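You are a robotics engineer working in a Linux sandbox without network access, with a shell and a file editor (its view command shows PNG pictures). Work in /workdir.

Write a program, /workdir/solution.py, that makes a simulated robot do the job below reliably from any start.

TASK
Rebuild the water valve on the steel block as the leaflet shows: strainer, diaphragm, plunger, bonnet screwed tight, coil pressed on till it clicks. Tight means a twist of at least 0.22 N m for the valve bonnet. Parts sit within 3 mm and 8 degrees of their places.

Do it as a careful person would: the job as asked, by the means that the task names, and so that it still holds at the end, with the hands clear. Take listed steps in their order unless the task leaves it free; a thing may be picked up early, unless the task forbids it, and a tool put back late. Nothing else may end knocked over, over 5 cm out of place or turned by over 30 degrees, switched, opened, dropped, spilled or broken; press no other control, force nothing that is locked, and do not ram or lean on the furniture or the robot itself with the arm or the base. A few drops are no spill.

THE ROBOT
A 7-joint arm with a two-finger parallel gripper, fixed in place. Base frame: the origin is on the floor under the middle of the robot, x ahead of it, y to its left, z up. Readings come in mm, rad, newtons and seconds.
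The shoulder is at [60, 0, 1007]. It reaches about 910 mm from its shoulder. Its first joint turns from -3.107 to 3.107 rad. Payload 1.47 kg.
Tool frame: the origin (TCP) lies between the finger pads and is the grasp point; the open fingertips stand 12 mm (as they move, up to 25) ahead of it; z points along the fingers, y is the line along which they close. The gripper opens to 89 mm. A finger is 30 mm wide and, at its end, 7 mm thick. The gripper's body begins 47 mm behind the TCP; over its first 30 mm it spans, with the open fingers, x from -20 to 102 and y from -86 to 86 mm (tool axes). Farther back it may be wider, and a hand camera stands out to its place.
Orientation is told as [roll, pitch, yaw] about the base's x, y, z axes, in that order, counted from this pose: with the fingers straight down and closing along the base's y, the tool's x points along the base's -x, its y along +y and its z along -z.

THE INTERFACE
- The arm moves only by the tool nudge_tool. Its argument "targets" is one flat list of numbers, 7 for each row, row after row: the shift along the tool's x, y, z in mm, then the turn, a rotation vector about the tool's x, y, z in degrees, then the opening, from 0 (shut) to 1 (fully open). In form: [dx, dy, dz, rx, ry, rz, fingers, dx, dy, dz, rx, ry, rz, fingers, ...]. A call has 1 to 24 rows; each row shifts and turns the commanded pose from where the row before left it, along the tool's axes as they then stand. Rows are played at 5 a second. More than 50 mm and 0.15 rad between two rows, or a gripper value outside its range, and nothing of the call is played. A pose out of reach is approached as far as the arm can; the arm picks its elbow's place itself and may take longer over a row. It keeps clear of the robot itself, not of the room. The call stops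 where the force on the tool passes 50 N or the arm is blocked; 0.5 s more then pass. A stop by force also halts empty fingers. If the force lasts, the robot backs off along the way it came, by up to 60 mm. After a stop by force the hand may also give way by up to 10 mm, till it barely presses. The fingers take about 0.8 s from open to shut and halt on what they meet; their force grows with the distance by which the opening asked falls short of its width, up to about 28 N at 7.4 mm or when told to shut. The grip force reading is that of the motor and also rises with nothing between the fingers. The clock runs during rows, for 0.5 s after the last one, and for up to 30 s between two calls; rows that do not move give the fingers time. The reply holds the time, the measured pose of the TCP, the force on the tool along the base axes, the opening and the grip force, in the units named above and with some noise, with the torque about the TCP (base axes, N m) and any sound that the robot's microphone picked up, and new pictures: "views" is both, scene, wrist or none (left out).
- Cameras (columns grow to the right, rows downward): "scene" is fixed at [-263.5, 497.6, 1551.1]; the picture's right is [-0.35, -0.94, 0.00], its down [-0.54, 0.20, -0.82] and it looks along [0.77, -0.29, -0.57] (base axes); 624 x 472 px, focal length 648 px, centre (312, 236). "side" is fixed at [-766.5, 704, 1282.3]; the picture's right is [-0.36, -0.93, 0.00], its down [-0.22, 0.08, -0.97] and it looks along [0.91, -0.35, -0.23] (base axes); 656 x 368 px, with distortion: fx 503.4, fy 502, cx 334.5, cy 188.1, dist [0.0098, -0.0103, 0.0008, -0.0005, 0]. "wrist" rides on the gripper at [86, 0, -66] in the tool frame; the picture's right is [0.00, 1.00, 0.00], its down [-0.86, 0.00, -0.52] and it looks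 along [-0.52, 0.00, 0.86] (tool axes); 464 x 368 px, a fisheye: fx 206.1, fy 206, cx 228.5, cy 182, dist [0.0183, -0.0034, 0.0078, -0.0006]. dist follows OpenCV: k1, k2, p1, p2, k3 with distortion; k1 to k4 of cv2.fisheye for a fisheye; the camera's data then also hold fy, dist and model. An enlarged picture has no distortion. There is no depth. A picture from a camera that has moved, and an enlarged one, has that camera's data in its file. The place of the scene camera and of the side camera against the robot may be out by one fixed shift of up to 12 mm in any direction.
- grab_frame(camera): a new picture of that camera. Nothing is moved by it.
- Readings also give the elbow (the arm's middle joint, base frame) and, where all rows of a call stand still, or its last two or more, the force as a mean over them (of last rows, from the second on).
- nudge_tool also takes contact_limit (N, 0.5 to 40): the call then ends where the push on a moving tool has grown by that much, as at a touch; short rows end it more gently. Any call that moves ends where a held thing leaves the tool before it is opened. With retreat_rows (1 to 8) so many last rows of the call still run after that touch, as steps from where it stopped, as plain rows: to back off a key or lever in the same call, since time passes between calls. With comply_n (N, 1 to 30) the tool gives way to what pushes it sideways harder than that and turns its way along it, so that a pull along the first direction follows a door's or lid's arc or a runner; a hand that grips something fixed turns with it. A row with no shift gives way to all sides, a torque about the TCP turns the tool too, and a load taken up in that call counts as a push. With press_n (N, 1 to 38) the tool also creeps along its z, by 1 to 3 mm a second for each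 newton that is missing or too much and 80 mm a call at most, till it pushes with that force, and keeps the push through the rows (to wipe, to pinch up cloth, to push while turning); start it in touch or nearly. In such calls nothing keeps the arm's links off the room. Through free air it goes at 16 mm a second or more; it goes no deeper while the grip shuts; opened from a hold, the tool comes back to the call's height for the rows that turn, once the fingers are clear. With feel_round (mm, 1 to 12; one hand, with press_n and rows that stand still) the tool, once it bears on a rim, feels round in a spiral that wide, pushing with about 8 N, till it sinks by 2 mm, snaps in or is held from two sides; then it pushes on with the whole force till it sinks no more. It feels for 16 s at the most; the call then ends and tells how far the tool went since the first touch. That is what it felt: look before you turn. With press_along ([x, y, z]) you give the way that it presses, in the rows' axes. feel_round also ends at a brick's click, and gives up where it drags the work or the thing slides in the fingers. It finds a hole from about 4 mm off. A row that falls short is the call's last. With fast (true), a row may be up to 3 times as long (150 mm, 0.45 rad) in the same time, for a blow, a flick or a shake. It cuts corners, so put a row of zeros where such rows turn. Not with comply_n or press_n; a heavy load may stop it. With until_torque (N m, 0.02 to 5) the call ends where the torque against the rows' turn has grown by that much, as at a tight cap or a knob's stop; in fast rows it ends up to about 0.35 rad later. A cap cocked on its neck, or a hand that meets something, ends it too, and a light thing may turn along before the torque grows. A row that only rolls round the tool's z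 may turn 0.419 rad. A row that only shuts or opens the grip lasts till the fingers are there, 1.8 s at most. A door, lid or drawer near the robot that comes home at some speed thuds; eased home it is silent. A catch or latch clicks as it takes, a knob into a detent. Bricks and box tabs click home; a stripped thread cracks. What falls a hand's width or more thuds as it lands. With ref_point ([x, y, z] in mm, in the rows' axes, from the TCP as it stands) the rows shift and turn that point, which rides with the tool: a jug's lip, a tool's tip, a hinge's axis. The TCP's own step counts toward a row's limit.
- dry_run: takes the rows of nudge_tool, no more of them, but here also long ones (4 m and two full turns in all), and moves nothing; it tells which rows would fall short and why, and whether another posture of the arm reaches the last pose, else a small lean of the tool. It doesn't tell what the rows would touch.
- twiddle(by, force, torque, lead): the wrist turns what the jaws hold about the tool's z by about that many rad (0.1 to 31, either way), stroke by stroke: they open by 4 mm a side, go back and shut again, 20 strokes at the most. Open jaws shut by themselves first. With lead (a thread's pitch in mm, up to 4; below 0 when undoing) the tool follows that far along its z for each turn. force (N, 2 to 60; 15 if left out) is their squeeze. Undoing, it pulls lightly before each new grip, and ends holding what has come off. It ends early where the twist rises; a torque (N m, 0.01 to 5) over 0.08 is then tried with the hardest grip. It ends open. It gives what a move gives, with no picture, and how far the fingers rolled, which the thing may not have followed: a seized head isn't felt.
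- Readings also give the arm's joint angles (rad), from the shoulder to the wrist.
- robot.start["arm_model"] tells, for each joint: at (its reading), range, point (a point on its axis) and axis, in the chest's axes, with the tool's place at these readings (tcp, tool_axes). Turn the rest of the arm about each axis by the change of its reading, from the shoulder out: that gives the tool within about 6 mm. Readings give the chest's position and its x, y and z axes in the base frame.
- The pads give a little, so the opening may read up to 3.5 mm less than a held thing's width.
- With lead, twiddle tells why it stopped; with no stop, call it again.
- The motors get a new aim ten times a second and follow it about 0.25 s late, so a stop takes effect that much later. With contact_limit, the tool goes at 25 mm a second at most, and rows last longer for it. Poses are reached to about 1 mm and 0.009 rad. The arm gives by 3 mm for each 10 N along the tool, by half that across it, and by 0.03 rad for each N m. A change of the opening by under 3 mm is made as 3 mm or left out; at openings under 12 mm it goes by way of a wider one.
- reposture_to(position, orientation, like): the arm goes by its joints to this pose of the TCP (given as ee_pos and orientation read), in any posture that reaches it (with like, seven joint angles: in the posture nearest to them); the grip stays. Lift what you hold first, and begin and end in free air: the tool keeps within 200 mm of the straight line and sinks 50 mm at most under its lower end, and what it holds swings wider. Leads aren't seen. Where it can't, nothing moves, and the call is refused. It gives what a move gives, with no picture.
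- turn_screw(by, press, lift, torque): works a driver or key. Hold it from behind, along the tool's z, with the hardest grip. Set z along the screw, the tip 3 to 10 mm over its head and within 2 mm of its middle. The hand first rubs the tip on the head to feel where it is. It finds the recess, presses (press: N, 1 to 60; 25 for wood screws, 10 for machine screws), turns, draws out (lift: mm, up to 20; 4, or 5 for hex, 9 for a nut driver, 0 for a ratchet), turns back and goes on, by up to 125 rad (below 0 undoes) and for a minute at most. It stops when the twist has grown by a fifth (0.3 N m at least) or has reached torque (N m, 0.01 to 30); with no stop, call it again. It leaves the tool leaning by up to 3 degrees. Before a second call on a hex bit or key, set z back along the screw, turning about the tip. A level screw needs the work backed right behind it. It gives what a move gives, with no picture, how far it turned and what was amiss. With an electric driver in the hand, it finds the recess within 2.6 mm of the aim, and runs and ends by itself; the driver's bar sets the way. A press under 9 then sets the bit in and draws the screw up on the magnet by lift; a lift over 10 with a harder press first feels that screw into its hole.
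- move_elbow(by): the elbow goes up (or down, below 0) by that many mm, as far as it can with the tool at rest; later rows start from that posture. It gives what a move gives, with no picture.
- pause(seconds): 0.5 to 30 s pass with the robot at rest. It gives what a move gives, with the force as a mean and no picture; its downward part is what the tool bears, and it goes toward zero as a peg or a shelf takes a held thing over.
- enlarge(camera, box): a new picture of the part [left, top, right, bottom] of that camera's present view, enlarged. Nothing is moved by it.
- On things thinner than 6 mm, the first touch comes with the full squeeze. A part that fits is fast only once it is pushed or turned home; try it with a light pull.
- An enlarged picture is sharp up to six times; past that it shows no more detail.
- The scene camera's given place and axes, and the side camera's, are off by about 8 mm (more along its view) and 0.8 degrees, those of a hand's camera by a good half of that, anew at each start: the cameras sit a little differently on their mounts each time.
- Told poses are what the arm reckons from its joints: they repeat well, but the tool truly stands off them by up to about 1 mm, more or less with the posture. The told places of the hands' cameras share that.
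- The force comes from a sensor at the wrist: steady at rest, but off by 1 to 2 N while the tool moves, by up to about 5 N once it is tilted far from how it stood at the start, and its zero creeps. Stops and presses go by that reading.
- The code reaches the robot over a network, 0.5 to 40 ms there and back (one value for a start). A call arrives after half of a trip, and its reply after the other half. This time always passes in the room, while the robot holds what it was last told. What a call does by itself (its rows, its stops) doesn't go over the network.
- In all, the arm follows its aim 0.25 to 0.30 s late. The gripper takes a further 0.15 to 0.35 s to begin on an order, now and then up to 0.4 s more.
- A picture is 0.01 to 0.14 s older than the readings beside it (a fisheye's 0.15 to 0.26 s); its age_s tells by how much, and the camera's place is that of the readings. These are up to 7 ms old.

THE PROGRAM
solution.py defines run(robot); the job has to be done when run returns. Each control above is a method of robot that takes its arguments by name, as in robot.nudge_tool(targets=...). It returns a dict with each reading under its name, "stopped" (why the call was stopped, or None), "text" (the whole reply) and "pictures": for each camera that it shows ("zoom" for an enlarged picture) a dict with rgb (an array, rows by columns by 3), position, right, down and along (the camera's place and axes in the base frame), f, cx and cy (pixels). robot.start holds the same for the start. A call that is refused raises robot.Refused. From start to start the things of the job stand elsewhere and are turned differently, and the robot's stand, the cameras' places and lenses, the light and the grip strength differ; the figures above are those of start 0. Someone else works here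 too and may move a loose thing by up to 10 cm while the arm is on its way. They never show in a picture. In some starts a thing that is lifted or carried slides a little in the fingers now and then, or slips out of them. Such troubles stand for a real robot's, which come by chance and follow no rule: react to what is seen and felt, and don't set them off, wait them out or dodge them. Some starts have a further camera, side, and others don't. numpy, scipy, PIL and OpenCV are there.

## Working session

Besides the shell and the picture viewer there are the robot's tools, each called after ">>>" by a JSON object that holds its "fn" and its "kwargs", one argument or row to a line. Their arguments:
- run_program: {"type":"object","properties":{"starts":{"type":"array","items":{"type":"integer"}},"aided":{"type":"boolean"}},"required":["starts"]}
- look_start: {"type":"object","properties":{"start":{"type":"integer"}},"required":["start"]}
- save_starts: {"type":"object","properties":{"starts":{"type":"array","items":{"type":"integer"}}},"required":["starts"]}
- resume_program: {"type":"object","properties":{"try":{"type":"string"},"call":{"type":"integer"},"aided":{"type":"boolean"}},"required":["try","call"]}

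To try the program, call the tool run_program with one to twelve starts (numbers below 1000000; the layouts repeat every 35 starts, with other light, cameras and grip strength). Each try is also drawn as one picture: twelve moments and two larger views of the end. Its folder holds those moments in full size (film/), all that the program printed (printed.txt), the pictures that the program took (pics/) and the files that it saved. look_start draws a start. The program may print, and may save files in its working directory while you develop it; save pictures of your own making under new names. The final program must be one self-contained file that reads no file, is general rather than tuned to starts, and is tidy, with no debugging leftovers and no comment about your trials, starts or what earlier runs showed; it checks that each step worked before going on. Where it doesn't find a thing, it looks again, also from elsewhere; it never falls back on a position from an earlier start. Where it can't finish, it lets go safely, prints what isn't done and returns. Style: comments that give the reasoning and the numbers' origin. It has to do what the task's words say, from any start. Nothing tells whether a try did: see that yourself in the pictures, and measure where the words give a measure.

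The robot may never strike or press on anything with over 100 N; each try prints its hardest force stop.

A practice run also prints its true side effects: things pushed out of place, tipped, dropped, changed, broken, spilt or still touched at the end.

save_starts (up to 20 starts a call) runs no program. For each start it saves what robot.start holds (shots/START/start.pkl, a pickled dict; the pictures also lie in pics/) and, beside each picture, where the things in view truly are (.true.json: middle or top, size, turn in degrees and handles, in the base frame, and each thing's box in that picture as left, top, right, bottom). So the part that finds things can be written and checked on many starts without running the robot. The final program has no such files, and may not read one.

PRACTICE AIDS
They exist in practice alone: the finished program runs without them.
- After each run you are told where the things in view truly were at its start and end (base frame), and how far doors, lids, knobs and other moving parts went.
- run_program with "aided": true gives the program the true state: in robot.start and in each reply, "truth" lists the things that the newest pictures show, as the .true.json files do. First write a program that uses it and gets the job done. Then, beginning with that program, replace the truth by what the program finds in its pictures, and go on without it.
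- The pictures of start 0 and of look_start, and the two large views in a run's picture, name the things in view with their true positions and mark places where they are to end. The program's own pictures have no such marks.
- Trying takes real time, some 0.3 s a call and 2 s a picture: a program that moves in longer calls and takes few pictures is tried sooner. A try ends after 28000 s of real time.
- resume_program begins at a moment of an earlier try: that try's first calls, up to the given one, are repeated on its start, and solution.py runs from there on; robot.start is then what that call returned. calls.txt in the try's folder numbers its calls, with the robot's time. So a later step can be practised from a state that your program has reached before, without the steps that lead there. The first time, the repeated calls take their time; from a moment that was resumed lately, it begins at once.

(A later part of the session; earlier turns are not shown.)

```bash
cd /workdir && cat src/5_*.py; cat src/6_*.py | head -c 14000
```

```text
# ---------------------------------------------------------------- the bench

OVERVIEW = 335.0  # TCP over the table at which the fingertips clear a standing A3 leaflet
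SURE = 0.55  # share of its edges that must show for a thing to count as found: chance gives up to a third
SEEN = 0.42  # the share for a thing that is partly hidden, or whose shiny walls drown its edges


class Bench:
    """What stands where, how it is found, and how the hand gets about without touching it."""

    def __init__(self, robot):
        self.robot, self.arm = robot, Arm(robot)
        self.body, self.board, self.parts = valve_body(), parts_board(), valve_parts()
        self.table = self.leaflet = self.clutter = self.lost_at = None
        self.fitted, self.valve_lost = [], False  # the parts that sit in the valve; whether it has gone
        # The part in the fingers, and its pose in the tool's frame: now, and when it was gripped or last slid.
        self.held = self.in_hand = self.as_gripped = self.held_width = self.taken_from = None

    # Getting about

    def things(self, *but):
        everything = [self.body, self.board, self.leaflet, *self.parts]
        return [thing for thing in everything if thing and thing.pose is not None and thing not in but]

    def screens(self, *but):
        """The things that may hide another's edges, and whose places are known well enough to say where."""
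        return self.things(self.board, self.leaflet, *but)

    def distance(self, points, *but):
        """From each point to the nearest thing; what is held does not count."""
        gaps = [points[..., 2] - self.table] + [thing.distance(points) for thing in self.things(self.held, *but)]
        if self.clutter is not None:
            gaps.append(self.clutter.query(points, distance_upper_bound=150)[0] - 25)
        return np.min(gaps, axis=0)

    def clearance(self, poses, opening, *but, load=np.zeros((0, 3))):
        """The hand's least distance from everything at each pose, with a load given in the tool's frame."""
        skin = np.vstack([hand_skin(opening), load])
        return self.distance(np.array([carry(pose, skin) for pose in poses]), *but).min(1)

    def links_clear(self, places):
        """Forearm and wrist are 70 mm thick at most, counted from the line through their joints."""
        forearm = places[3] + np.linspace(0, 1, 8)[:, None] * (places[5] - places[3])
        return self.distance(forearm).min() > 70 and self.distance(places[6:]).min() > 50

    def reachable(self, pose, planned=False):
        """Whether the arm can hold a pose, whichever way the wrist rolls there.

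        By the time a planned pose is needed the elbow will have moved, so it must leave some to spare.
        """
        further = shift(*5 * planned * unit(pose[:3, 3] - self.arm.joints.shoulder))
        solved = self.arm.joints.solve(self.arm.angles, further @ pose)
        if solved is None or not self.links_clear(solved[1]):
            return False
        return self.arm.joints.allowed(np.r_[solved[0][:6], wrap(solved[0][6])], 0.4 * planned)

    def drawn_in(self, pose):
        """The pose, brought nearer to the robot as far as it must be to be reached."""
        inward = unit((self.arm.joints.shoulder - pose[:3, 3]) * (1, 1, 0))
        for mm in range(0, 200, 15):
            if self.arm.joints.solve(self.arm.angles, shift(*inward * mm) @ pose):
                return shift(*inward * (mm + 10 * (mm > 0))) @ pose
        return pose

    def passable(self, poses):
        angles, joints = self.arm.angles, self.arm.joints
        free = False  # the arm may start close to a joint's end, but must not go back there
        for pose in poses:
            solved = joints.solve(angles, pose)
            if solved is None or not self.links_clear(solved[1]) or free and not joints.allowed(solved[0]):
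                return False
            angles, free = solved[0], joints.allowed(solved[0])
        return free

    def load(self):
        return carry(self.in_hand, self.held.skin) if self.held else np.zeros((0, 3))

    def headroom(self, pose):
        """How far the hand and its load are above the tallest of the things that may be pushed into their way."""
        tops = [self.table + part.height + BOARD_FLOOR for part in self.parts if part is not self.held]
        tops += [carry(part.pose, part.skin)[:, 2].max() for part in self.fitted]
        return carry(pose, np.vstack([hand_skin(self.arm.width), self.load()]))[:, 2].min() - max(tops)

    def route(self, goal, opening):
        """The legs of the lowest clear way to the goal (up, across, down), or None. Low, as a part may drop."""
        start, load = self.arm.aim, self.load()
        here, there = self.clearance([start, goal], opening, load=load)
        if there < 2 or not self.reachable(goal):
            return None
        margin, rooms = min(15, here - 1, there - 1), (self.headroom(start), self.headroom(goal))
        levels = [5, 20, max(*rooms, 35), 70, 130, OVERVIEW - 95]
        if norm((goal - start)[:2, 3]) < 20 and norm(rotvec(inv(start) @ goal)) < 0.4:
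            levels.insert(0, min(rooms))  # a small correction needs no climb
        for level in levels:
            raised = [self.drawn_in(shift(z=level - room) @ pose) if level > room + 0.5 else pose
                      for pose, room in zip((start, goal), rooms)]
            stops = [start, *raised, goal]
            for long_way in False, True:
                legs = [between(stops[i], stops[i + 1], long_way=long_way and i == 1) for i in range(3)]
                fine = [between(stops[i], stops[i + 1], 12, 0.1, long_way and i == 1) for i in range(3)]
                if self.passable(sum(legs, [])):
                    if self.clearance(sum(fine, []), opening, load=load).min() > margin:
                        return legs
                    break
        return None

    def travel(self, goal):
        """Goes to the goal. Returns False, unmoved, if there is no clear way."""
        arm, legs = self.arm, self.route(goal, self.arm.width)
        if legs is None:
            return False
        for leg in legs:
            step = inv(arm.aim) @ leg[-1]
            # Going down among things, it feels its way. A big turn would upset the force's reading.
            if self.headroom(leg[-1]) < min(30, self.headroom(arm.aim) - 1) and norm(rotvec(step)) < 0.4:
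                if arm.feel(*leg, force=8, step=5):
                    raise Upset("the hand met something on its way down")
                arm.move(leg[-1:])
            elif norm(step[:3, 3]) > 0.1 or norm(rotvec(step)) > 0.001:
                arm.move(leg)
        if self.headroom(goal) > 0 and not self.held:
            arm.raise_elbow()
        return True

    def viewpoint(self, point, distance, roll, lean=0.0, aside=0.0):
        """A tool pose that shows the point clear of the fingers.

        roll is about the last joint's angle. The tool leans so as to point away from the robot,
        which gains reach, or aside of that way.
        """
        outward = heading(point - self.arm.joints.shoulder)
        tilt = carry(turn(z=outward + aside), np.array([0, -lean, 0]))
        pose = tool_pose((0, 0, 0), outward - np.pi - roll, tilt)
        # The picture is free from 20 degrees behind the tool's z to the fingers at 40: aim at the middle.
        seen = CAMERA_AT + distance * np.array([-np.sin(10 * DEG), 0, np.cos(10 * DEG)])
        return self.drawn_in(shift(*point - carry(pose, seen)) @ pose)

    def go_look(self, point, distance, roll, lean=0.0):
        """Goes to a viewpoint. Returns False, unmoved, if there is no clear way."""
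        asides = (0, 1, -1) if lean else (0,)
        return any(self.travel(self.viewpoint(point, distance, roll, lean, aside)) for aside in asides)

    def rolls(self):
        """Rolls of the wrist to look with: the present one first, then ever more different ones."""
        now = np.clip(self.arm.angles[6], -2.5, 2.5)
        return [now] + sorted(np.linspace(-2.4, 2.4, 5), key=lambda roll: abs(abs(roll - now) - 1.8))

    # Finding the board, the block and the leaflet

    def locate_board(self):
        """From the start's pictures, else from a sweep of the hand round the robot."""
        arm, pictures = self.arm, self.robot.start["pictures"]
        views = [View(pictures[name]) for name in ("wrist", "scene", "side") if name in pictures]
        shoulder = arm.joints.shoulder
        first = heading(arm.tool[:3, 3] - shoulder)
        height = max(arm.tool[2, 3], shoulder[2]) + 90
        for swing in 0, 0.5, 1.0, 0.4, -0.2, -0.7, -1.2, None:
            for view in views:
                self.board.pose = find_board(view)
                if self.board.pose is not None and norm(self.board.pose[:3, 3] - shoulder) < 1000:
                    self.table = self.board.pose[2, 3]
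                    return
            if swing is not None:
                arm.move(between(arm.aim, shift(z=height - arm.aim[2, 3]) @ arm.aim))
                place = np.r_[carry(turn(z=first + swing), np.array([420, 0, 0]))[:2] + shoulder[:2], height]
                roll = np.clip(arm.angles[6], -1.8, 1.8)
                arm.move(between(arm.aim, tool_pose(place, first + swing - np.pi - roll)))
                views = [arm.look(), View(self.robot.grab_frame(camera="scene")["pictures"]["scene"])]
        raise GiveUp("the parts board is nowhere to be seen")

    def overview(self, point):
        """Two stereo pairs, facing opposite ways, from high over the point."""
        arm, pairs = self.arm, []
        rise = self.table + OVERVIEW - arm.aim[2, 3]
        if rise > 0 and self.leaflet is None:
            arm.move(between(arm.aim, self.drawn_in(shift(z=rise) @ arm.aim)))
        for roll in sorted((-np.pi / 2, np.pi / 2), key=lambda r: abs(r - arm.angles[6])):
            pose = self.viewpoint(np.r_[point[:2], self.table], 400, roll)
            if self.travel(self.drawn_in(shift(z=self.table + OVERVIEW - pose[2, 3]) @ pose)):
                first = arm.look()
                inward = unit((arm.joints.shoulder - arm.aim[:3, 3]) * (1, 1, 0))
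                arm.move(between(arm.aim, shift(*35 * inward) @ arm.aim))
                pairs.append((first, arm.look()))
        return pairs

    def map_obstacles(self, pairs):
        """Whatever stands taller than the valve's own things is to be kept clear of."""
        points = np.vstack([np.zeros((0, 3))] + [stereo_points(*pair) for pair in pairs])
        points = points[(points[:, 2] > self.table + 20) & (points[:, 2] < self.table + OVERVIEW - 60)]
        for thing in self.body, self.board:
            if thing.pose is not None:
                aside = norm((points - thing.pose[:3, 3])[:, :2], axis=1)
                points = points[(thing.distance(points) > 25) & (aside > 90)]
        self.leaflet = leaning_sheet(points, self.table, self.board.pose[:3, 3])
        points = points[points[:, 2] > self.table + 75]
        if self.leaflet:
            points = points[self.leaflet.distance(points) > 15]
        if len(points):  # a lone point is a mismatch
            points = points[cKDTree(points).query_ball_point(points, 25, return_length=True) > 4]
        self.clutter = cKDTree(points) if len(points) else None

    def lookouts(self, point):
        """Overviews from over the point, and then from further round it."""
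        for offset in (0, 0), (0, 200), (150, 0), (0, -200), (-150, 0):
            yield self.overview(point[:2] + offset)

    def find_body(self, views):
        """Searches the table for the steel block and checks the best finds from above. Returns its pose or None."""
        stances, found = [turn(z=yaw) for yaw in circle(48)[:24]], []
        for view in views:
            cells = np.r_[view.eye[:2], self.table] + grid(490, 140)
            cells = cells[view.inside(view.project(cells), 20)]
            cells = cells[norm(cells - self.arm.joints.shoulder, axis=1) < 950]
            for _, guess in search(view, self.body, stances, cells, 70, 7)[:3]:
                for flip in 0, np.pi:  # the block alone looks the same both ways round
                    found.append(fit([view], self.body, guess @ turn(z=flip), [8, 8, 12, .01, .01, .08], 8))
        for guess, _ in sorted(found, key=lambda entry: -entry[1])[:4]:
            height = self.arm.tool[2, 3] + 66 - guess[2, 3]
            if self.go_look(guess[:3, 3], height, self.rolls()[0]):
                view = self.arm.zoom(guess[:3, 3], 130)
                pose, share = max((self.refit_body(view, guess @ turn(z=flip)) for flip in (0, np.pi)),
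                                  key=lambda entry: entry[1])
                if share > SURE:
                    return shift(*pose[:3, 3]) @ turn(z=heading(pose[:3, 0]))
        return None

    def refit_body(self, view, guess):
        """The body's pose in one view, from a guess that may be some 20 mm out."""
        stances = [pose_of((0, 0, dz), guess[:3, :3]) @ turn(z=yaw) for dz in (-12, 0, 12) for yaw in (-.04, 0, .04)]
        others = self.screens(self.body, *self.fitted)
        for _, guess in search(view, self.body, stances, [guess[:3, 3]], 27, 3, others):
            return fit([view], self.body, guess, [8, 8, 8, .012, .012, .05], 4, others)
        return guess, 0.0

    def calibrate(self):
        """Finds how the camera really sits on the hand: the block must be in one place from all sides.

        Rolling the wrist shows the camera's place across the tool, leaning it the place along it.
        """
        arm, body, matches = self.arm, self.body, []
        middle = carry(body.pose, np.array([-10, 0, 40]))
        side = np.sign(arm.angles[6]) or 1
        for roll, lean, distance in ((2.3, 0, 210), (1.5, 28, 170), (0.5, 0, 160), (-0.5, 28, 170),
                                     (-1.4, 14, 200), (-2.3, 0, 165)):
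            if self.go_look(middle, distance, side * roll, lean * DEG):
                view = arm.zoom(middle, 80)
                pose, share = self.refit_body(view, body.pose)
                if share < SEEN:
                    raise Upset("the valve is not where it was")
                matches.append(Match(view, body, pose, 1.5))
        if len(matches) < 4:
            raise Upset("there are too few clear views of the valve")

        def misses(values):
            return [match.misses(body.pose @ nudged(values[:6]), nudged(values[6:])) for match in matches]

        # The block lies flat on the table; the mount is good to some 8 mm and half a degree.
        doubt, values = np.array([20, 20, 20, 1e-4, 1e-4, .05, 8, 8, 8, .015, .015, .015]), np.zeros(12)
        for noise in 40, 10, 3, 2:
            values = adjust(lambda v: np.concatenate(misses(v)), doubt, values, noise)
        # The arm's own error leaves up to 1 mm between the views; twice that means that the block was moved.
        if any(np.percentile(np.abs(px), 75) > 2 * m.view.scale(middle) for px, m in zip(misses(values), matches)):
            raise Upset("the views of the valve do not agree")
< truncated lines 264-266 >
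....table = self.board.pose[2, 3] = body.pose[2, 3]

    def get_bearings(self):
        self.arm.set_opening(FULL_OPENING)
        self.arm.raise_elbow()
        if self.board.pose is None:
            self.locate_board()
        pairs, self.body.pose = [], None
        for fresh in self.lookouts(self.board.pose[:3, 3]):
            pairs += fresh
            for first, _ in fresh:  # seen from straight above, the board tells the table's height better
                pose = find_board(first)
                if pose is not None and norm(pose[:2, 3] - self.board.pose[:2, 3]) < 150:
                    self.board.pose, self.table = pose, pose[2, 3]
            self.map_obstacles(pairs)
            self.body.pose = self.find_body([first for first, _ in fresh])
            if self.body.pose is not None:
                self.calibrate()
                return self.map_obstacles(pairs)
        raise GiveUp("the valve on its steel block is nowhere to be seen")
# ---------------------------------------------------------------- finding the parts

SEAT_DOUBT = [2, 2, 2, .06, .06, .1]  # how far a part that was put in may be off its seat, along and round x, y, z


def level_frame(pose):
    """The frame of a lying part: z along its axis, y level, x downward."""
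    y = unit(np.cross(UP, pose[:3, 2]))
    return pose_of(pose[:3, 3], np.c_[np.cross(y, pose[:3, 2]), y, pose[:3, 2]])


def is_lying(pose):
    return abs(pose[2, 2]) < 0.8


class Finder(Bench):
    """Finds and measures the parts: loose, in the fingers, and in the valve."""

    def loose(self):
        return [part for part in self.parts if part not in self.fitted and part is not self.held]

    def ground(self, point):
        """The height of what lies under a point: the board's floor, the valve's foot, the block or the table."""
        for thing, slab in (self.board, 0), (self.body, 1), (self.body, 0):
            box, (x, y, _) = thing.solids[slab], carry(inv(thing.pose), point)
            if box.low[0] < x < box.high[0] and box.low[1] < y < box.high[1]:
                return self.table + box.high[2]
        return self.table

    def fit_resting(self, view, part, guess, reach):
        """Fits a part that keeps its stance and its height: that fixes its distance from one camera."""
        others = self.screens(part, self.body)
        if is_lying(guess):
            return fit([view], part, guess, [.5, 3, 3, .15, .04, .3], reach, others, level_frame(guess))
        return fit([view], part, guess, [3, 3, .3, .015, .015, .1], reach, others)

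    def turn_key(self, view, part, pose, others=()):
        """The pose turned about the part's axis to where its tab or terminal shows best.

        Edges are counted, not shared out: a terminal behind the coil shows little, but misses nothing.
        """
        reach = max(1.5, 0.4 * view.scale(pose[:3, 3]))

        def found_less_missed(turned):
            match = Match(view, part.key, turned, reach, others)
            return len(match.points) - 0.5 * (len(match.sought) - len(match.points))

        return max((pose @ spin for spin in part.spins(2)), key=found_less_missed) if part.repeat else pose

    def close_up(self, part, pose):
        return self.arm.zoom(part.middle(pose), part.size + 16)

    def measure(self, part, guess, view=None):
        """A close look at a loose part within 8 mm of the guess. Returns its pose and share."""
        view, middle = view or self.close_up(part, guess), part.middle(guess)
        others = self.screens(part, self.body)
        yaws = (-.2, -.1, 0, .1, .2) if is_lying(guess) else (0,)
        stances = [turn(z=yaw) @ shift(*-middle) @ guess @ spin for yaw in yaws for spin in part.spins(20)]
        tries = [self.fit_resting(view, part, pose, 1.5)
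                 for _, pose in [(0, guess)] + search(view, part, stances, [middle], 8, 1, others)]
        pose, share = max(tries, key=lambda entry: entry[1])
        if share < SURE:  # a part that fell may be propped on something
            propped, better = fit([view], part, pose, [2, 2, 2, .15, .15, .15], 2.5, others, shift(*middle))
            pose, share = (propped, better) if better > SURE + 0.05 else (pose, share)
        if part.repeat:
            pose, share = self.fit_resting(view, part, self.turn_key(view, part, pose, others), 1.0)
        return pose, share

    def check_stance(self, part, views, poses):
        """Height and lean were taken for granted in each view's pose. Two views together tell them."""
        middle = crossing([view.eye for view in views], [part.middle(pose) for pose in poses])
        guess = shift(*middle - part.middle(poses[-1])) @ poses[-1]
        others = self.screens(part, self.body)
        pose, share = fit(views, part, guess, [2, 2, 2, .1, .1, .1], 1.5, others, shift(*middle))
        # The two views are good to about 0.7 mm and 1.5 degrees; it takes three times that to count.
        rise, lean = part.middle(pose)[2] - part.middle(poses[-1])[2], norm(pose[:3, 2] - poses[-1][:3, 2])
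        if share > SEEN and (abs(rise) > 2.1 or lean > 4.5 * DEG):
            part.pose = pose
            raise Upset(f"the {part.name} does not rest as it seemed to")

    def cells_for(self, part, view, centre):
        """The squares of ground, 35 mm wide, on which the view may show the part."""
        cells = np.r_[centre[:2], self.table] + grid(175, 35)
        cells = cells[view.inside(view.project(cells)) & (norm(cells - self.arm.joints.shoulder, axis=1) < 900)]
        if part.colour:
            side = int(45 * view.scale(centre))
            amount = cv2.boxFilter(view.colour(part.colour).astype(np.float32), -1, (side, side))
            u, v = np.clip(view.project(cells + 15 * UP), 0, view.size - 1).astype(int).T
            cells = cells[amount[v, u] > 0.005]
        return [np.r_[cell[:2], height] for cell in cells
                for height in {self.ground(cell + corner) for corner in grid(35, 35)}]

    def hunt(self, part, view, centre):
        """Searches a wide view for a part in every stance, and checks the best finds close up."""
        cells, others = self.cells_for(part, view, centre), self.screens(part)
        best, most = None, SEEN
        for tip in (0, *part.tips):
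            finds = []
            step = 2.5 if part.size < 25 else 3.5
            for score, pose in search(view, part, part.stances(tip), cells, 17.5, step, others)[:12]:
                skin, middle = carry(pose, part.skin), part.middle(pose)
                grounded = abs(skin[:, 2].min() - self.ground(middle)) < 2
                if grounded and all(other.distance(skin).min() > -3 for other in others):
                    pose, share = self.fit_resting(view, part, pose, 2.5)
                    doubts = 0.1 * sum(norm(middle - place) < 10 for place in part.mirages)
                    finds.append((score + share - doubts, doubts, pose))
            checked = []
            for worth, doubts, pose in sorted(finds, key=lambda entry: -entry[0]):
                if worth > 0.6 and len(checked) < 3 and all(norm(pose[:3, 3] - place) > 6 for place in checked):
                    checked.append(pose[:3, 3])
                    pose, share = self.measure(part, pose)
                    if share - doubts > most:
                        best, most = pose, share - doubts
                    if most > 0.65:  # no chance match of edges is that good
                        return best
        return best

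    def review(self, view, centre):
        """Checks every loose part that is in plain view, and hunts for the missing ones."""
        for part in self.loose():
            if part.pose is not None and view.inside(view.project(part.middle()), 20):
                shown = view.traced(part, part.pose, self.screens(part))[0]
                if len(shown) > 0.6 * len(part.outline(part.pose, view.eye)):
                    pose, share = self.fit_resting(view, part, part.pose, 1.5)
                    if share < SURE:
                        pose, share = self.measure(part, part.pose)
                    part.pose = pose if share > SEEN else None
        # The plunger's rings would match the bigger parts too, so those are ruled out first.
        for part in sorted(self.loose(), key=lambda part: (not part.colour, -part.size)):
            if part.pose is None:
                part.pose = self.hunt(part, view, centre)

    def track_board(self, view):
        """The outline gives its place, the socket which way round it lies. If that is hidden, as it was."""
        def worth(pose):
            share = fit([view], self.board, pose, [3, 3, .1, 0, 0, 0], 3, self.screens())[1]
            return share + 0.1 * pose[:3, 0] @ self.board.pose[:3, 0]

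        board = find_board(view, self.table)
        if board is not None:
            self.board.pose = max(board, board @ turn(z=np.pi), key=worth)

    def survey(self, part):
        """Looks from more and more places till the part is found."""
        board, body = self.board.pose[:3, 3], self.body.pose[:3, 3]
        last = board if part.pose is None and self.lost_at is None else self.lost_at
        last = np.r_[(part.middle() if part.pose is not None else last)[:2], self.table]
        first = board if norm(last - board) < 130 else last
        wider = [(board + body) / 2 + carry(turn(z=angle), np.array([240, 0, 0])) for angle in circle(6)]
        for count, centre in enumerate([first, first, board, body, (board + body) / 2, *wider]):
            if any(self.go_look(centre, 280, roll) for roll in self.rolls()[count % 2:]):
                view = self.arm.zoom(centre, 185)
                self.track_board(view)
                self.review(view, centre)
            if part.pose is not None and (count or all(other.pose is not None for other in self.loose())):
                return
        raise Upset(f"the {part.name} is nowhere to be seen")

    def track_body(self, radius=80):
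        """Measures the valve afresh in this posture of the arm, whose own small errors then cancel."""
        view, others = self.arm.zoom(self.body.pose[:3, 3] + 30 * UP, radius), self.screens(self.body)
        pose, share = fit([view], self.body, self.body.pose, [1.5, 1.5, .3, 0, 0, .01], 2.5, others)
        if share < SURE:
            moved, better = self.refit_body(view, self.body.pose)
            if better > share + 0.1:
                # Sliding it along the line of sight onto the table takes out what one view cannot tell.
                ray = moved[:3, 3] - view.eye
                moved = shift(*ray * (self.table - moved[2, 3]) / ray[2]) @ moved
                pose, share = fit([view], self.body, moved, [1.5, 1.5, .3, .005, .005, .01], 2.5, others)
        if share < SEEN:
            self.valve_lost = True
            raise Upset("the valve is not where it was")
        self.move_body(pose)

    def refind_body(self):
        for fresh in self.lookouts(self.body.pose[:3, 3]):
            pose = self.find_body([first for first, _ in fresh])
            if pose is not None:
                self.valve_lost = False
                self.move_body(pose)
                return self.track_body(130)
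        raise GiveUp("the valve on its steel block is nowhere to be seen")

    def move_body(self, pose):
        """The block stays flat on the table, and what is fitted goes with it."""
        pose = shift(*pose[:2, 3], self.table) @ turn(z=heading(pose[:3, 0]))
        for part in self.fitted:
            part.pose = pose @ inv(self.body.pose) @ part.pose
        self.body.pose = pose

    def holding(self):
        """Whether the grip is still the one that was taken; a soft part creeps by a few tenths."""
        return not self.arm.dropped and abs(self.arm.width - self.held_width) < 2

    def see_in_hand(self):
        """Measures how the held part sits between the pads.

        One camera tells little along its line of sight. So the part is taken to be as it was gripped,
        unless its picture has clearly changed as it would by sliding down the pads and swinging about y.
        """
        arm, part = self.arm, self.held
        guess = arm.tool @ self.as_gripped
        view = self.close_up(part, guess)
        across = unit(np.cross(arm.tool[:3, 1], -UP))
        down = np.cross(across, arm.tool[:3, 1])
        pads = pose_of(carry(arm.tool, (fingertip(arm.width) - 8) * UP), np.c_[across, arm.tool[:3, 1], down])
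        others, spin = self.screens(part, self.body), 0.05 if part.repeat > np.pi else 0.01
        pose, share = fit([view], part, guess, [.6, 1, .3, .008, .012, spin], 1.5, others, pads)
        plane = np.array([0.15 * across, down, pads[:3, 1]])  # 2 mm up to 18 mm down, and 1.5 mm across
        for swings, doubt in ([0], .012), (range(-28, 29, 4), .05):  # the simpler change first
            stances = [turn(*pads[:3, 1] * swing * DEG) @ shift(*-pads[:3, 3]) @ guess for swing in swings]
            for _, slid in search(view, part, stances, [pads[:3, 3] + 8 * down], 10.5, 1, others, plane):
                slid, better = fit([view], part, slid, [.4, 1, 2, .008, doubt, spin], 1.5, others, pads)
                change = view.project(carry(slid, part.skin)) - view.project(carry(pose, part.skin))
                if better > share + 0.08 and norm(change, axis=1).mean() > view.scale(pads[:3, 3]):
                    pose, share, self.as_gripped = slid, better, inv(arm.tool) @ slid
        if share < 0.3 or not self.holding():
            raise Upset(f"the {part.name} is not as it was in the fingers")
        part.pose, self.in_hand = pose, inv(arm.tool) @ pose

    def fit_seated(self, views, part, home):
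        """The pose and share of a part that is at home, or caught up to some 8 mm above it, or turned."""
        others = self.screens(part)
        tries = [fit(views, part, shift(z=rise) @ home, SEAT_DOUBT, 2.5, others) for rise in (0, 3, 7)]
        pose, share = max(tries, key=lambda entry: entry[1])
        if part.repeat:
            turned, better = fit(views, part, self.turn_key(views[0], part, pose, others), SEAT_DOUBT, 2.5, others)
            pose, share = (turned, better) if better > share else (pose, share)
        return pose, share

    def seated(self, part, seat, turn_limit):
        """Whether the part is at this pose in the body's frame, judged from two sides.

        If it is found near there, its pose is kept either way.
        """
        arm, views = self.arm, []
        part.pose = self.body.pose @ seat
        middle = part.middle()
        # One view from above and a slanting one. It takes some 28 degrees between them to tell the height.
        for distance, lean in (170, 0), (150, 30 * DEG):
            poses = [self.viewpoint(middle, distance, roll, lean, aside)
                     for roll in self.rolls() for aside in ((0, 1, -1) if lean else (0,))]
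            for view in views:
                poses.sort(key=lambda pose: max(unit(carry(pose, CAMERA_AT) - middle) @ unit(view.eye - middle),
      
```

```bash
cd /workdir && cat src/6_*.py | tail -c +14001; cat src/7_*.py
```

```text
                                          np.cos(28 * DEG)))
            if not any(self.travel(pose) for pose in poses):
                raise Upset(f"there is no clear view of the {part.name}")
            before = self.body.pose
            self.track_body(95)
            for view in views:  # the earlier view keeps its place against the valve
                view.told = self.body.pose @ inv(before) @ view.told
            views.append(arm.zoom(part.middle(self.body.pose @ seat), part.size + 12))
        home = self.body.pose @ seat
        pose, share = self.fit_seated(views, part, home)
        part.pose, self.lost_at = pose if share > SEEN else None, home[:3, 3]
        off = inv(home) @ pose
        x, y, z = part.middle(off) - part.middle(np.eye(4))
        turned = part.repeat and abs(wrap(heading(off[:3, 0]), part.repeat)) > turn_limit
        # Two thirds of the task's 3 mm and 8 degrees; the rest is left for the error of measuring.
        return share > SEEN and np.hypot(x, y) < 2 and -3 < z < 2 and tilt_of(off) < 5.3 * DEG and not turned
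# ---------------------------------------------------------------- handling

LEANS = np.array([0, 9, -9, 16, -16, 24, -24]) * DEG  # of the hand against a part's axis, to gain reach
STEEPEST = 62 * DEG  # a hand tilted further over the table would touch it with the box on its back
HOVER = 7.0  # between a carried part and what it is to meet


def top_grip(part, spin, lean):
    """The tool's pose in the part's frame. Leaning lowers one end of the pads, so they hold higher up."""
    width, height, ahead = part.grip
    axes = turn(z=spin) @ pose_of((0, 0, 0), FINGERS_DOWN) @ turn(y=lean)
    return shift(z=height + 12 * np.tan(abs(lean))) @ axes @ shift(-ahead, 0, -fingertip(width))


def stand_off(part, in_hand):
    """How far the hand draws back from a grip to have the part 12 mm past its fingertips, in full view."""
    return fingertip(0) + 12 - carry(in_hand, part.skin)[:, 2].min()


def last_stretch(pose):
    """Poses along the last 30 mm of the way into a grip."""
    return [pose @ shift(z=-back) for back in (0, 15, 30)]


def stands(part):
    return tilt_of(part.pose) < 35 * DEG


def grip_spins(part):
    """The tab is held by its flats, the coil clear of its terminal, a round part any way."""
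    if part.repeat == np.pi:
        return circle(2)
    if part.repeat:
        return np.array([-90, -70, -110, 90, 70, 110]) * DEG
    return circle(18)


class Hands(Finder):
    """Takes parts up and puts them down."""

    def approach(self, part, pose):
        """Goes to the stand-off of a grip, looking on the way. Returns the part's pose as seen from there."""
        arm, near, known = self.arm, self.standing_off(part, pose), [(other, other.pose) for other in self.loose()]
        middle, views, poses = part.middle(), [], []
        # Things may have been moved meanwhile. So the first look is from high up, the camera over the part.
        for stop in near @ shift(-70, 0, -50), near:
            if not self.travel(stop):
                if stop is near:
                    raise Upset(f"there is no clear way to the {part.name}")
                continue
            views.append(self.close_up(part, part.pose))
            found, share = self.measure(part, part.pose, views[-1])
            poses.append(found)
            if share < SEEN - 0.07:
                part.mirages.append(middle)
                self.lost_at, part.pose = middle, None
                raise Upset(f"the {part.name} is not where it was")
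            if stop is not near:
                self.review(arm.zoom(middle, 120), middle)
                for other, before in known:  # one that was not found again is at least kept clear of
                    other.pose = before if other.pose is None or other is part else other.pose
        if len(views) == 2:
            self.check_stance(part, views, poses)
        return poses[-1]

    def take(self, part, pose, width, opening):
        """Grips the part with the tool at this pose, corrected by a last look from just above."""
        arm = self.arm
        arm.set_opening(opening)
        found = self.approach(part, pose)
        # The fingers follow the part's axis, and its turn about it only where they hold it by its key.
        change = wrap(heading(found[:3, 2]) - heading(part.pose[:3, 2])) if is_lying(found) else 0.0
        if part.repeat and not is_lying(found):
            change = wrap(heading(found[:3, 0]) - heading(part.pose[:3, 0]), part.repeat)
        pose = shift(*part.middle(found)[:2]) @ turn(z=change) @ shift(*-part.middle()[:2]) @ pose
        part.pose = found
        if abs(change) > 20 * DEG or self.clearance(last_stretch(pose), opening, part).min() < 0.3:
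            raise Upset(f"the {part.name} or its neighbour has moved")
        above = pose @ shift(z=-0.8 * norm(pose[:3, 3] - arm.aim[:3, 3]))
        if arm.feel(arm.corrected(above), arm.corrected(pose), force=5, step=3):
            if norm(arm.tool[:3, 3] - pose[:3, 3]) > 2.5:
                raise Upset(f"the fingers met something beside the {part.name}")
            arm.move([shift(z=1) @ arm.aim])  # that was the ground, a little higher than it looked
        self.shut_on(part, width)
        in_hand = inv(arm.tool) @ found
        # The pads have squared it up and centred it.
        axis, middle = in_hand[:3, 2], part.middle(in_hand)
        squaring = turn(*np.cross(axis, (0, -axis[1], 0)) * (abs(axis[1]) < 0.3))
        in_hand = shift(*middle * (1, 0, 1)) @ squaring @ shift(*-middle) @ in_hand
        if part.soft:  # it flattens along the tool's y, so its own y is taken to lie that way
            in_hand = in_hand @ turn(z=heading(in_hand[1, :2]) - np.pi / 2)
            part.squeeze = arm.width / width
        self.held, self.in_hand, self.as_gripped = part, in_hand, in_hand
        self.held_width, self.taken_from, arm.dropped = arm.width, part.middle(), False
        self.lift()

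    def shut_on(self, part, width):
        """The full grip: in a lighter one, a part that touches a rim swings round unfelt."""
        self.arm.set_opening(0)
        # The pads' give hides up to 3.5 mm of the width.
        if not max(0.35 * width if part.soft else width - 4.5, EMPTY) < self.arm.width < width + 2:
            raise Upset(f"the fingers did not get the {part.name}")

    def opening_for(self, part, pose, width):
        """Up to 9 mm of room a side, less where a neighbour is nearer than that."""
        way = last_stretch(pose)
        return max((width + 2 * room for room in (9, 6, 4)),
                   key=lambda opening: min(self.clearance(way, opening, part).min(), (opening - width) / 2 + 3))

    def standing_off(self, part, pose):
        return pose @ shift(z=-stand_off(part, inv(pose) @ part.pose))

    def lift(self):
        """Straight up till the held part is clear of the ground, or of the valve if it was in it."""
        arm, part = self.arm, self.held
        base = carry(arm.tool @ self.in_hand, part.skin)[:, 2].min()
        in_valve = norm((part.middle(arm.tool @ self.in_hand) - (self.body.pose @ part.seat)[:3, 3])[:2]) < 25
        rise = self.table + part.mouth + HOVER - base if in_valve else self.table + BOARD_RIM + 12 - base
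        if rise > 0:
            arm.move(between(arm.aim, shift(z=rise) @ arm.aim, 8))

    def let_go(self, room=6.0):
        """Opens the fingers by so much a side and draws them back past the part."""
        arm, part = self.arm, self.held
        part.pose, width = arm.tool @ self.in_hand, arm.width / part.squeeze
        self.held, part.squeeze = None, 1.0
        arm.set_opening(width + 2 * room + 1)
        arm.back_off(stand_off(part, self.in_hand))

    def let_go_by_feel(self):
        """For a hold that is not known: straight down on to whatever lies below."""
        arm, part = self.arm, self.held
        if arm.width > EMPTY:
            arm.feel(shift(z=self.table + 20 - arm.aim[2, 3]) @ arm.aim, force=4)
        self.held, self.lost_at, part.pose, part.squeeze = None, arm.tool[:3, 3], None, 1.0

    def placings(self, part, in_hand, planned=False):
        """The spins of the part at its seat for which the hand is in reach and clear, least roll first."""
        home, rise = self.body.pose @ part.seat, shift(z=part.mouth + HOVER - part.seat[2, 3])
        spins = np.arange(0, 2 * np.pi - 0.01, part.repeat or 20 * DEG)
        poses = [(spin, home @ turn(z=spin) @ inv(in_hand)) for spin in spins]
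        for spin, pose in sorted(poses, key=lambda entry: norm(rotvec(inv(self.arm.aim) @ entry[1]))):
            gaps = self.clearance([pose, rise @ pose], part.grip[0] + 13, part)
            stops = rise @ pose, pose, pose @ shift(z=-min(stand_off(part, in_hand), 30))
            if gaps[0] > 0.5 and gaps[1] > 5 and all(self.reachable(stop, planned) for stop in stops):
                yield spin

    def usable(self, part, grips, planned=False):
        """Those of the grips, each a (tool pose, width), that are clear and in reach."""
        for pose, width in grips:
            if self.clearance(last_stretch(pose), width + 8, part).min() > 0.8 and self.reachable(pose, planned):
                yield pose, width

    def grab(self, part, grips):
        """Takes the part by the first of the grips that the hand can get to. Returns whether there was one."""
        for pose, width in self.usable(part, grips):
            opening = self.opening_for(part, pose, width)
            if self.route(self.standing_off(part, pose), opening):
                self.take(part, pose, width, opening)
                return True
        return False

    def top_grips(self, part):
        """The grips of an upright part: the roomiest, least leaning and nearest first."""
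        width, options = part.grip[0], []
        upright = shift(*part.pose[:3, 3]) @ turn(z=heading(part.pose[:3, 0]))
        upright = part.pose if tilt_of(part.pose) > 4 * DEG else upright
        for lean, (rank, spin) in product(LEANS, enumerate(grip_spins(part))):
            pose = upright @ top_grip(part, spin, lean)
            gap = self.clearance(last_stretch(pose), width + 10, part).min()
            detour = 0.5 * rank if part.repeat else 0.3 * norm(rotvec(inv(self.arm.aim) @ pose))
            if gap > 1:
                options.append((min(gap, 8) - abs(lean) / DEG / 3 - detour, pose))
        return [(pose, width) for _, pose in sorted(options, key=lambda entry: -entry[0])]

    def fitting_grips(self, part):
        """The grips from above with which the part can also be brought into its seat."""
        for pose, width in self.top_grips(part):
            if self.reachable(pose) and any(True for _ in self.placings(part, inv(pose) @ part.pose, planned=True)):
                yield pose, width

    def side_grips(self, part):
        """The grips from which a toppled part can be set upright, or an upside-down one on its side.

        The fingers close across the axis, and lean over the part's top end: what they lean now,
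        they need not tilt later. The camera is on that side, so that tilting takes it up, not down.
        """
        tip, ground = tilt_of(part.pose), self.ground(part.middle())
        bearings = [heading(part.pose[:3, 2])] if is_lying(part.pose) else circle(8)
        skin, options = carry(part.pose, part.skin), []
        for (width, low, high), bearing, lean in product(part.waists, bearings, np.arange(0, 45, 5) * DEG):
            left = max(0, tip - lean - STEEPEST)  # the lean with which it would be set down
            if left > part.rights and is_lying(part.pose):
                continue
            waist = carry(part.pose, np.linspace(low, high, 20)[:, None] * UP)
            fingers = np.vstack([box.surface(3.0) for box in finger_boxes(width + 3)[::5]])
            upright = turn(z=bearing) @ turn(y=left - tip) @ turn(z=-bearing)
            axes = turn(z=bearing) @ turn(y=lean) @ turn(z=np.pi) @ pose_of((0, 0, 0), FINGERS_DOWN)
            for along in range(-24, 25, 2):
                pose = shift(*waist.mean(0)) @ axes @ shift(along, 0, 10 - fingertip(width))
                pose = pose @ shift(z=min(0, carry(pose, fingers)[:, 2].min() - ground - 1.5) / np.cos(lean))
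                x, _, z = carry(inv(pose), waist).T
                held = np.mean((np.abs(x) < PAD_HALF - 1) & (z < fingertip(width) - 1.5)) * (high - low)
                spare = carry(upright @ pose, fingers)[:, 2].min() - carry(upright, skin)[:, 2].min()
                if held > 2.5 and spare > 1.5 and part.distance(carry(pose, fingers)).min() > 1:
                    options.append((min(held, 16) + min(spare, 4) - left / DEG / 3, pose, width))
        return [(pose, width) for _, pose, width in sorted(options, key=lambda entry: -entry[0])]

    def any_grips(self, part):
        """Grips that are only good for moving a part: a lying one by its waist or, if it lies level, its ends."""
        if not is_lying(part.pose):
            yield from self.top_grips(part) if part.pose[2, 2] > 0 else self.side_grips(part)
            return
        holds = [(width, (low + high) / 2, 0) for width, low, high in part.waists]
        holds += [(part.height, part.height / 2, np.pi / 2)] * int(abs(part.pose[2, 2]) < 0.1)
        for along, lean, (width, at, spin), flip in product((0, 12, -12), LEANS, holds, circle(2)):
            pose = tool_pose(carry(part.pose, at * UP), heading(part.pose[:3, 2]) + spin + flip) @ turn(y=lean)
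            pose = pose @ shift(along, 0, 3 - fingertip(width))  # the tips reach 3 mm past the axis
            if part.distance(carry(pose, hand_skin(width + 4))).min() > 1:
                yield pose, width

    def fetch(self, part):
        """Ends with the part in the fingers, ready for its seat. It is stood up and given room as needed."""
        for _ in range(5):
            if stands(part):
                if self.grab(part, self.fitting_grips(part)):
                    return
                self.make_room(part)
            elif self.grab(part, self.side_grips(part)):
                self.see_in_hand()
                self.put_down(self.upright_holds(), self.free_spots(self.taken_from))
            else:
                self.make_room(part)
            self.survey(part)
        raise Upset(f"the {part.name} does not come to stand where it can be taken")

    def make_room(self, part):
        """Moves a cramped part to an open place as it is, or else a neighbour that hems it in."""
        gaps = {other: norm(other.middle() - part.middle()) for other in self.loose() if other.pose is not None}
        for other in sorted(gaps, key=gaps.get):
            if gaps[other] < 90 and self.grab(other, self.any_grips(other)):
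                self.see_in_hand()
                return self.put_down([pose_of((0, 0, 0), self.arm.aim[:3, :3])], self.free_spots())
        raise Upset(f"there is no room to take the {part.name}")

    def free_spots(self, first=None):
        """The most open places on the board, after the one given unless that is at the valve."""
        spots = [first] if first is not None and self.body.distance(first) > 15 else []
        floor = grid(70, 10)
        floor = carry(self.board.pose, floor[np.abs(floor[:, 1]) < 40] + (BOARD_FLOOR + 10) * UP)
        room = [thing.distance(floor) for thing in self.things(self.held, self.board)]
        room = np.min(room + [self.board.solids[-1].distance(carry(inv(self.board.pose), floor))], axis=0)
        for spot in floor[np.argsort(-np.minimum(room, 45) + 0.1 * norm(floor - floor.mean(0), axis=1))]:
            if len(spots) < 8 and all(norm((spot - other)[:2]) > 25 for other in spots):
                spots.append(spot)
        return spots

    def upright_holds(self):
        """Attitudes of the hand that hold the part as upright as it can tilt, and then less so."""
        # The tilt that would right it. The other way, the camera allows 30 degrees only.
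        slant = max(wrap(np.arctan2(self.in_hand[0, 2], -self.in_hand[2, 2]) - 1) + 1, -30 * DEG)
        limits = STEEPEST, STEEPEST - 5 * DEG, STEEPEST - 12 * DEG, 0
        return [pose_of((0, 0, 0), FINGERS_DOWN) @ turn(y=np.clip(slant, -most, most)) for most in limits]

    def settled(self, part, pose):
        """How the part comes to rest if it is let go at this pose on the ground."""
        if tilt_of(pose) > 2 * part.rights:
            return pose
        middle, rocking = part.middle(pose), turn(*unit(np.cross(pose[:3, 2], UP)) * tilt_of(pose))
        return shift(*middle[:2], self.ground(middle)) @ part.resting(rocking @ pose)

    def handy(self, pose):
        """Whether the held part, let go with the tool at this pose, could be taken on towards its seat."""
        part = self.held
        part.pose = self.settled(part, pose @ self.in_hand)
        grips = self.fitting_grips(part) if stands(part) else self.side_grips(part)
        return any(self.usable(part, grips, planned=True))

    def set_downs(self, attitude, spots):
        """The tool poses that set the held part on the ground with room to let go: roomy and near ones first."""
        arm, part, options = self.arm, self.held, []
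        opening = arm.width / part.squeeze + 13
        for (rank, spot), yaw in product(enumerate(spots), circle(12)):
            resting = shift(*spot[:2], self.ground(spot)) @ part.resting(turn(z=yaw) @ attitude @ self.in_hand)
            way = [resting @ inv(self.in_hand) @ shift(z=-back) for back in (0, 30, 60)]
            swept = np.vstack([carry(resting, part.skin)] + [carry(pose, hand_skin(opening)) for pose in way])
            if self.distance(swept + 10 * UP).min() > 6 and self.clearance(way[:1], opening)[0] > 0.8:
                if all(self.reachable(pose) for pose in way[::2]):
                    room = min([25] + [other.distance(swept).min() for other in self.screens(part)])
                    options.append((norm(rotvec(inv(arm.aim) @ way[0])) + 0.3 * rank - room / 6, way[0]))
        return [pose for _, pose in sorted(options, key=lambda entry: entry[0])]

    def put_down(self, attitudes, spots):
        """Sets the held part down and lets go, with the first attitude that has room, turned any way."""
        arm, part = self.arm, self.held
        for attitude in attitudes:
            poses = self.set_downs(attitude, spots)
            for pose in chain(filter(self.handy, poses[:40]), poses):
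                if self.travel(shift(z=20) @ pose):
                    arm.feel(*[arm.corrected(shift(z=z) @ pose) for z in (6, -4)], force=3, step=1.5)
                    self.let_go()
                    self.lost_at, part.pose = part.middle(), self.settled(part, part.pose)
                    return
        raise Upset(f"there is no room to put the {part.name} down")
```

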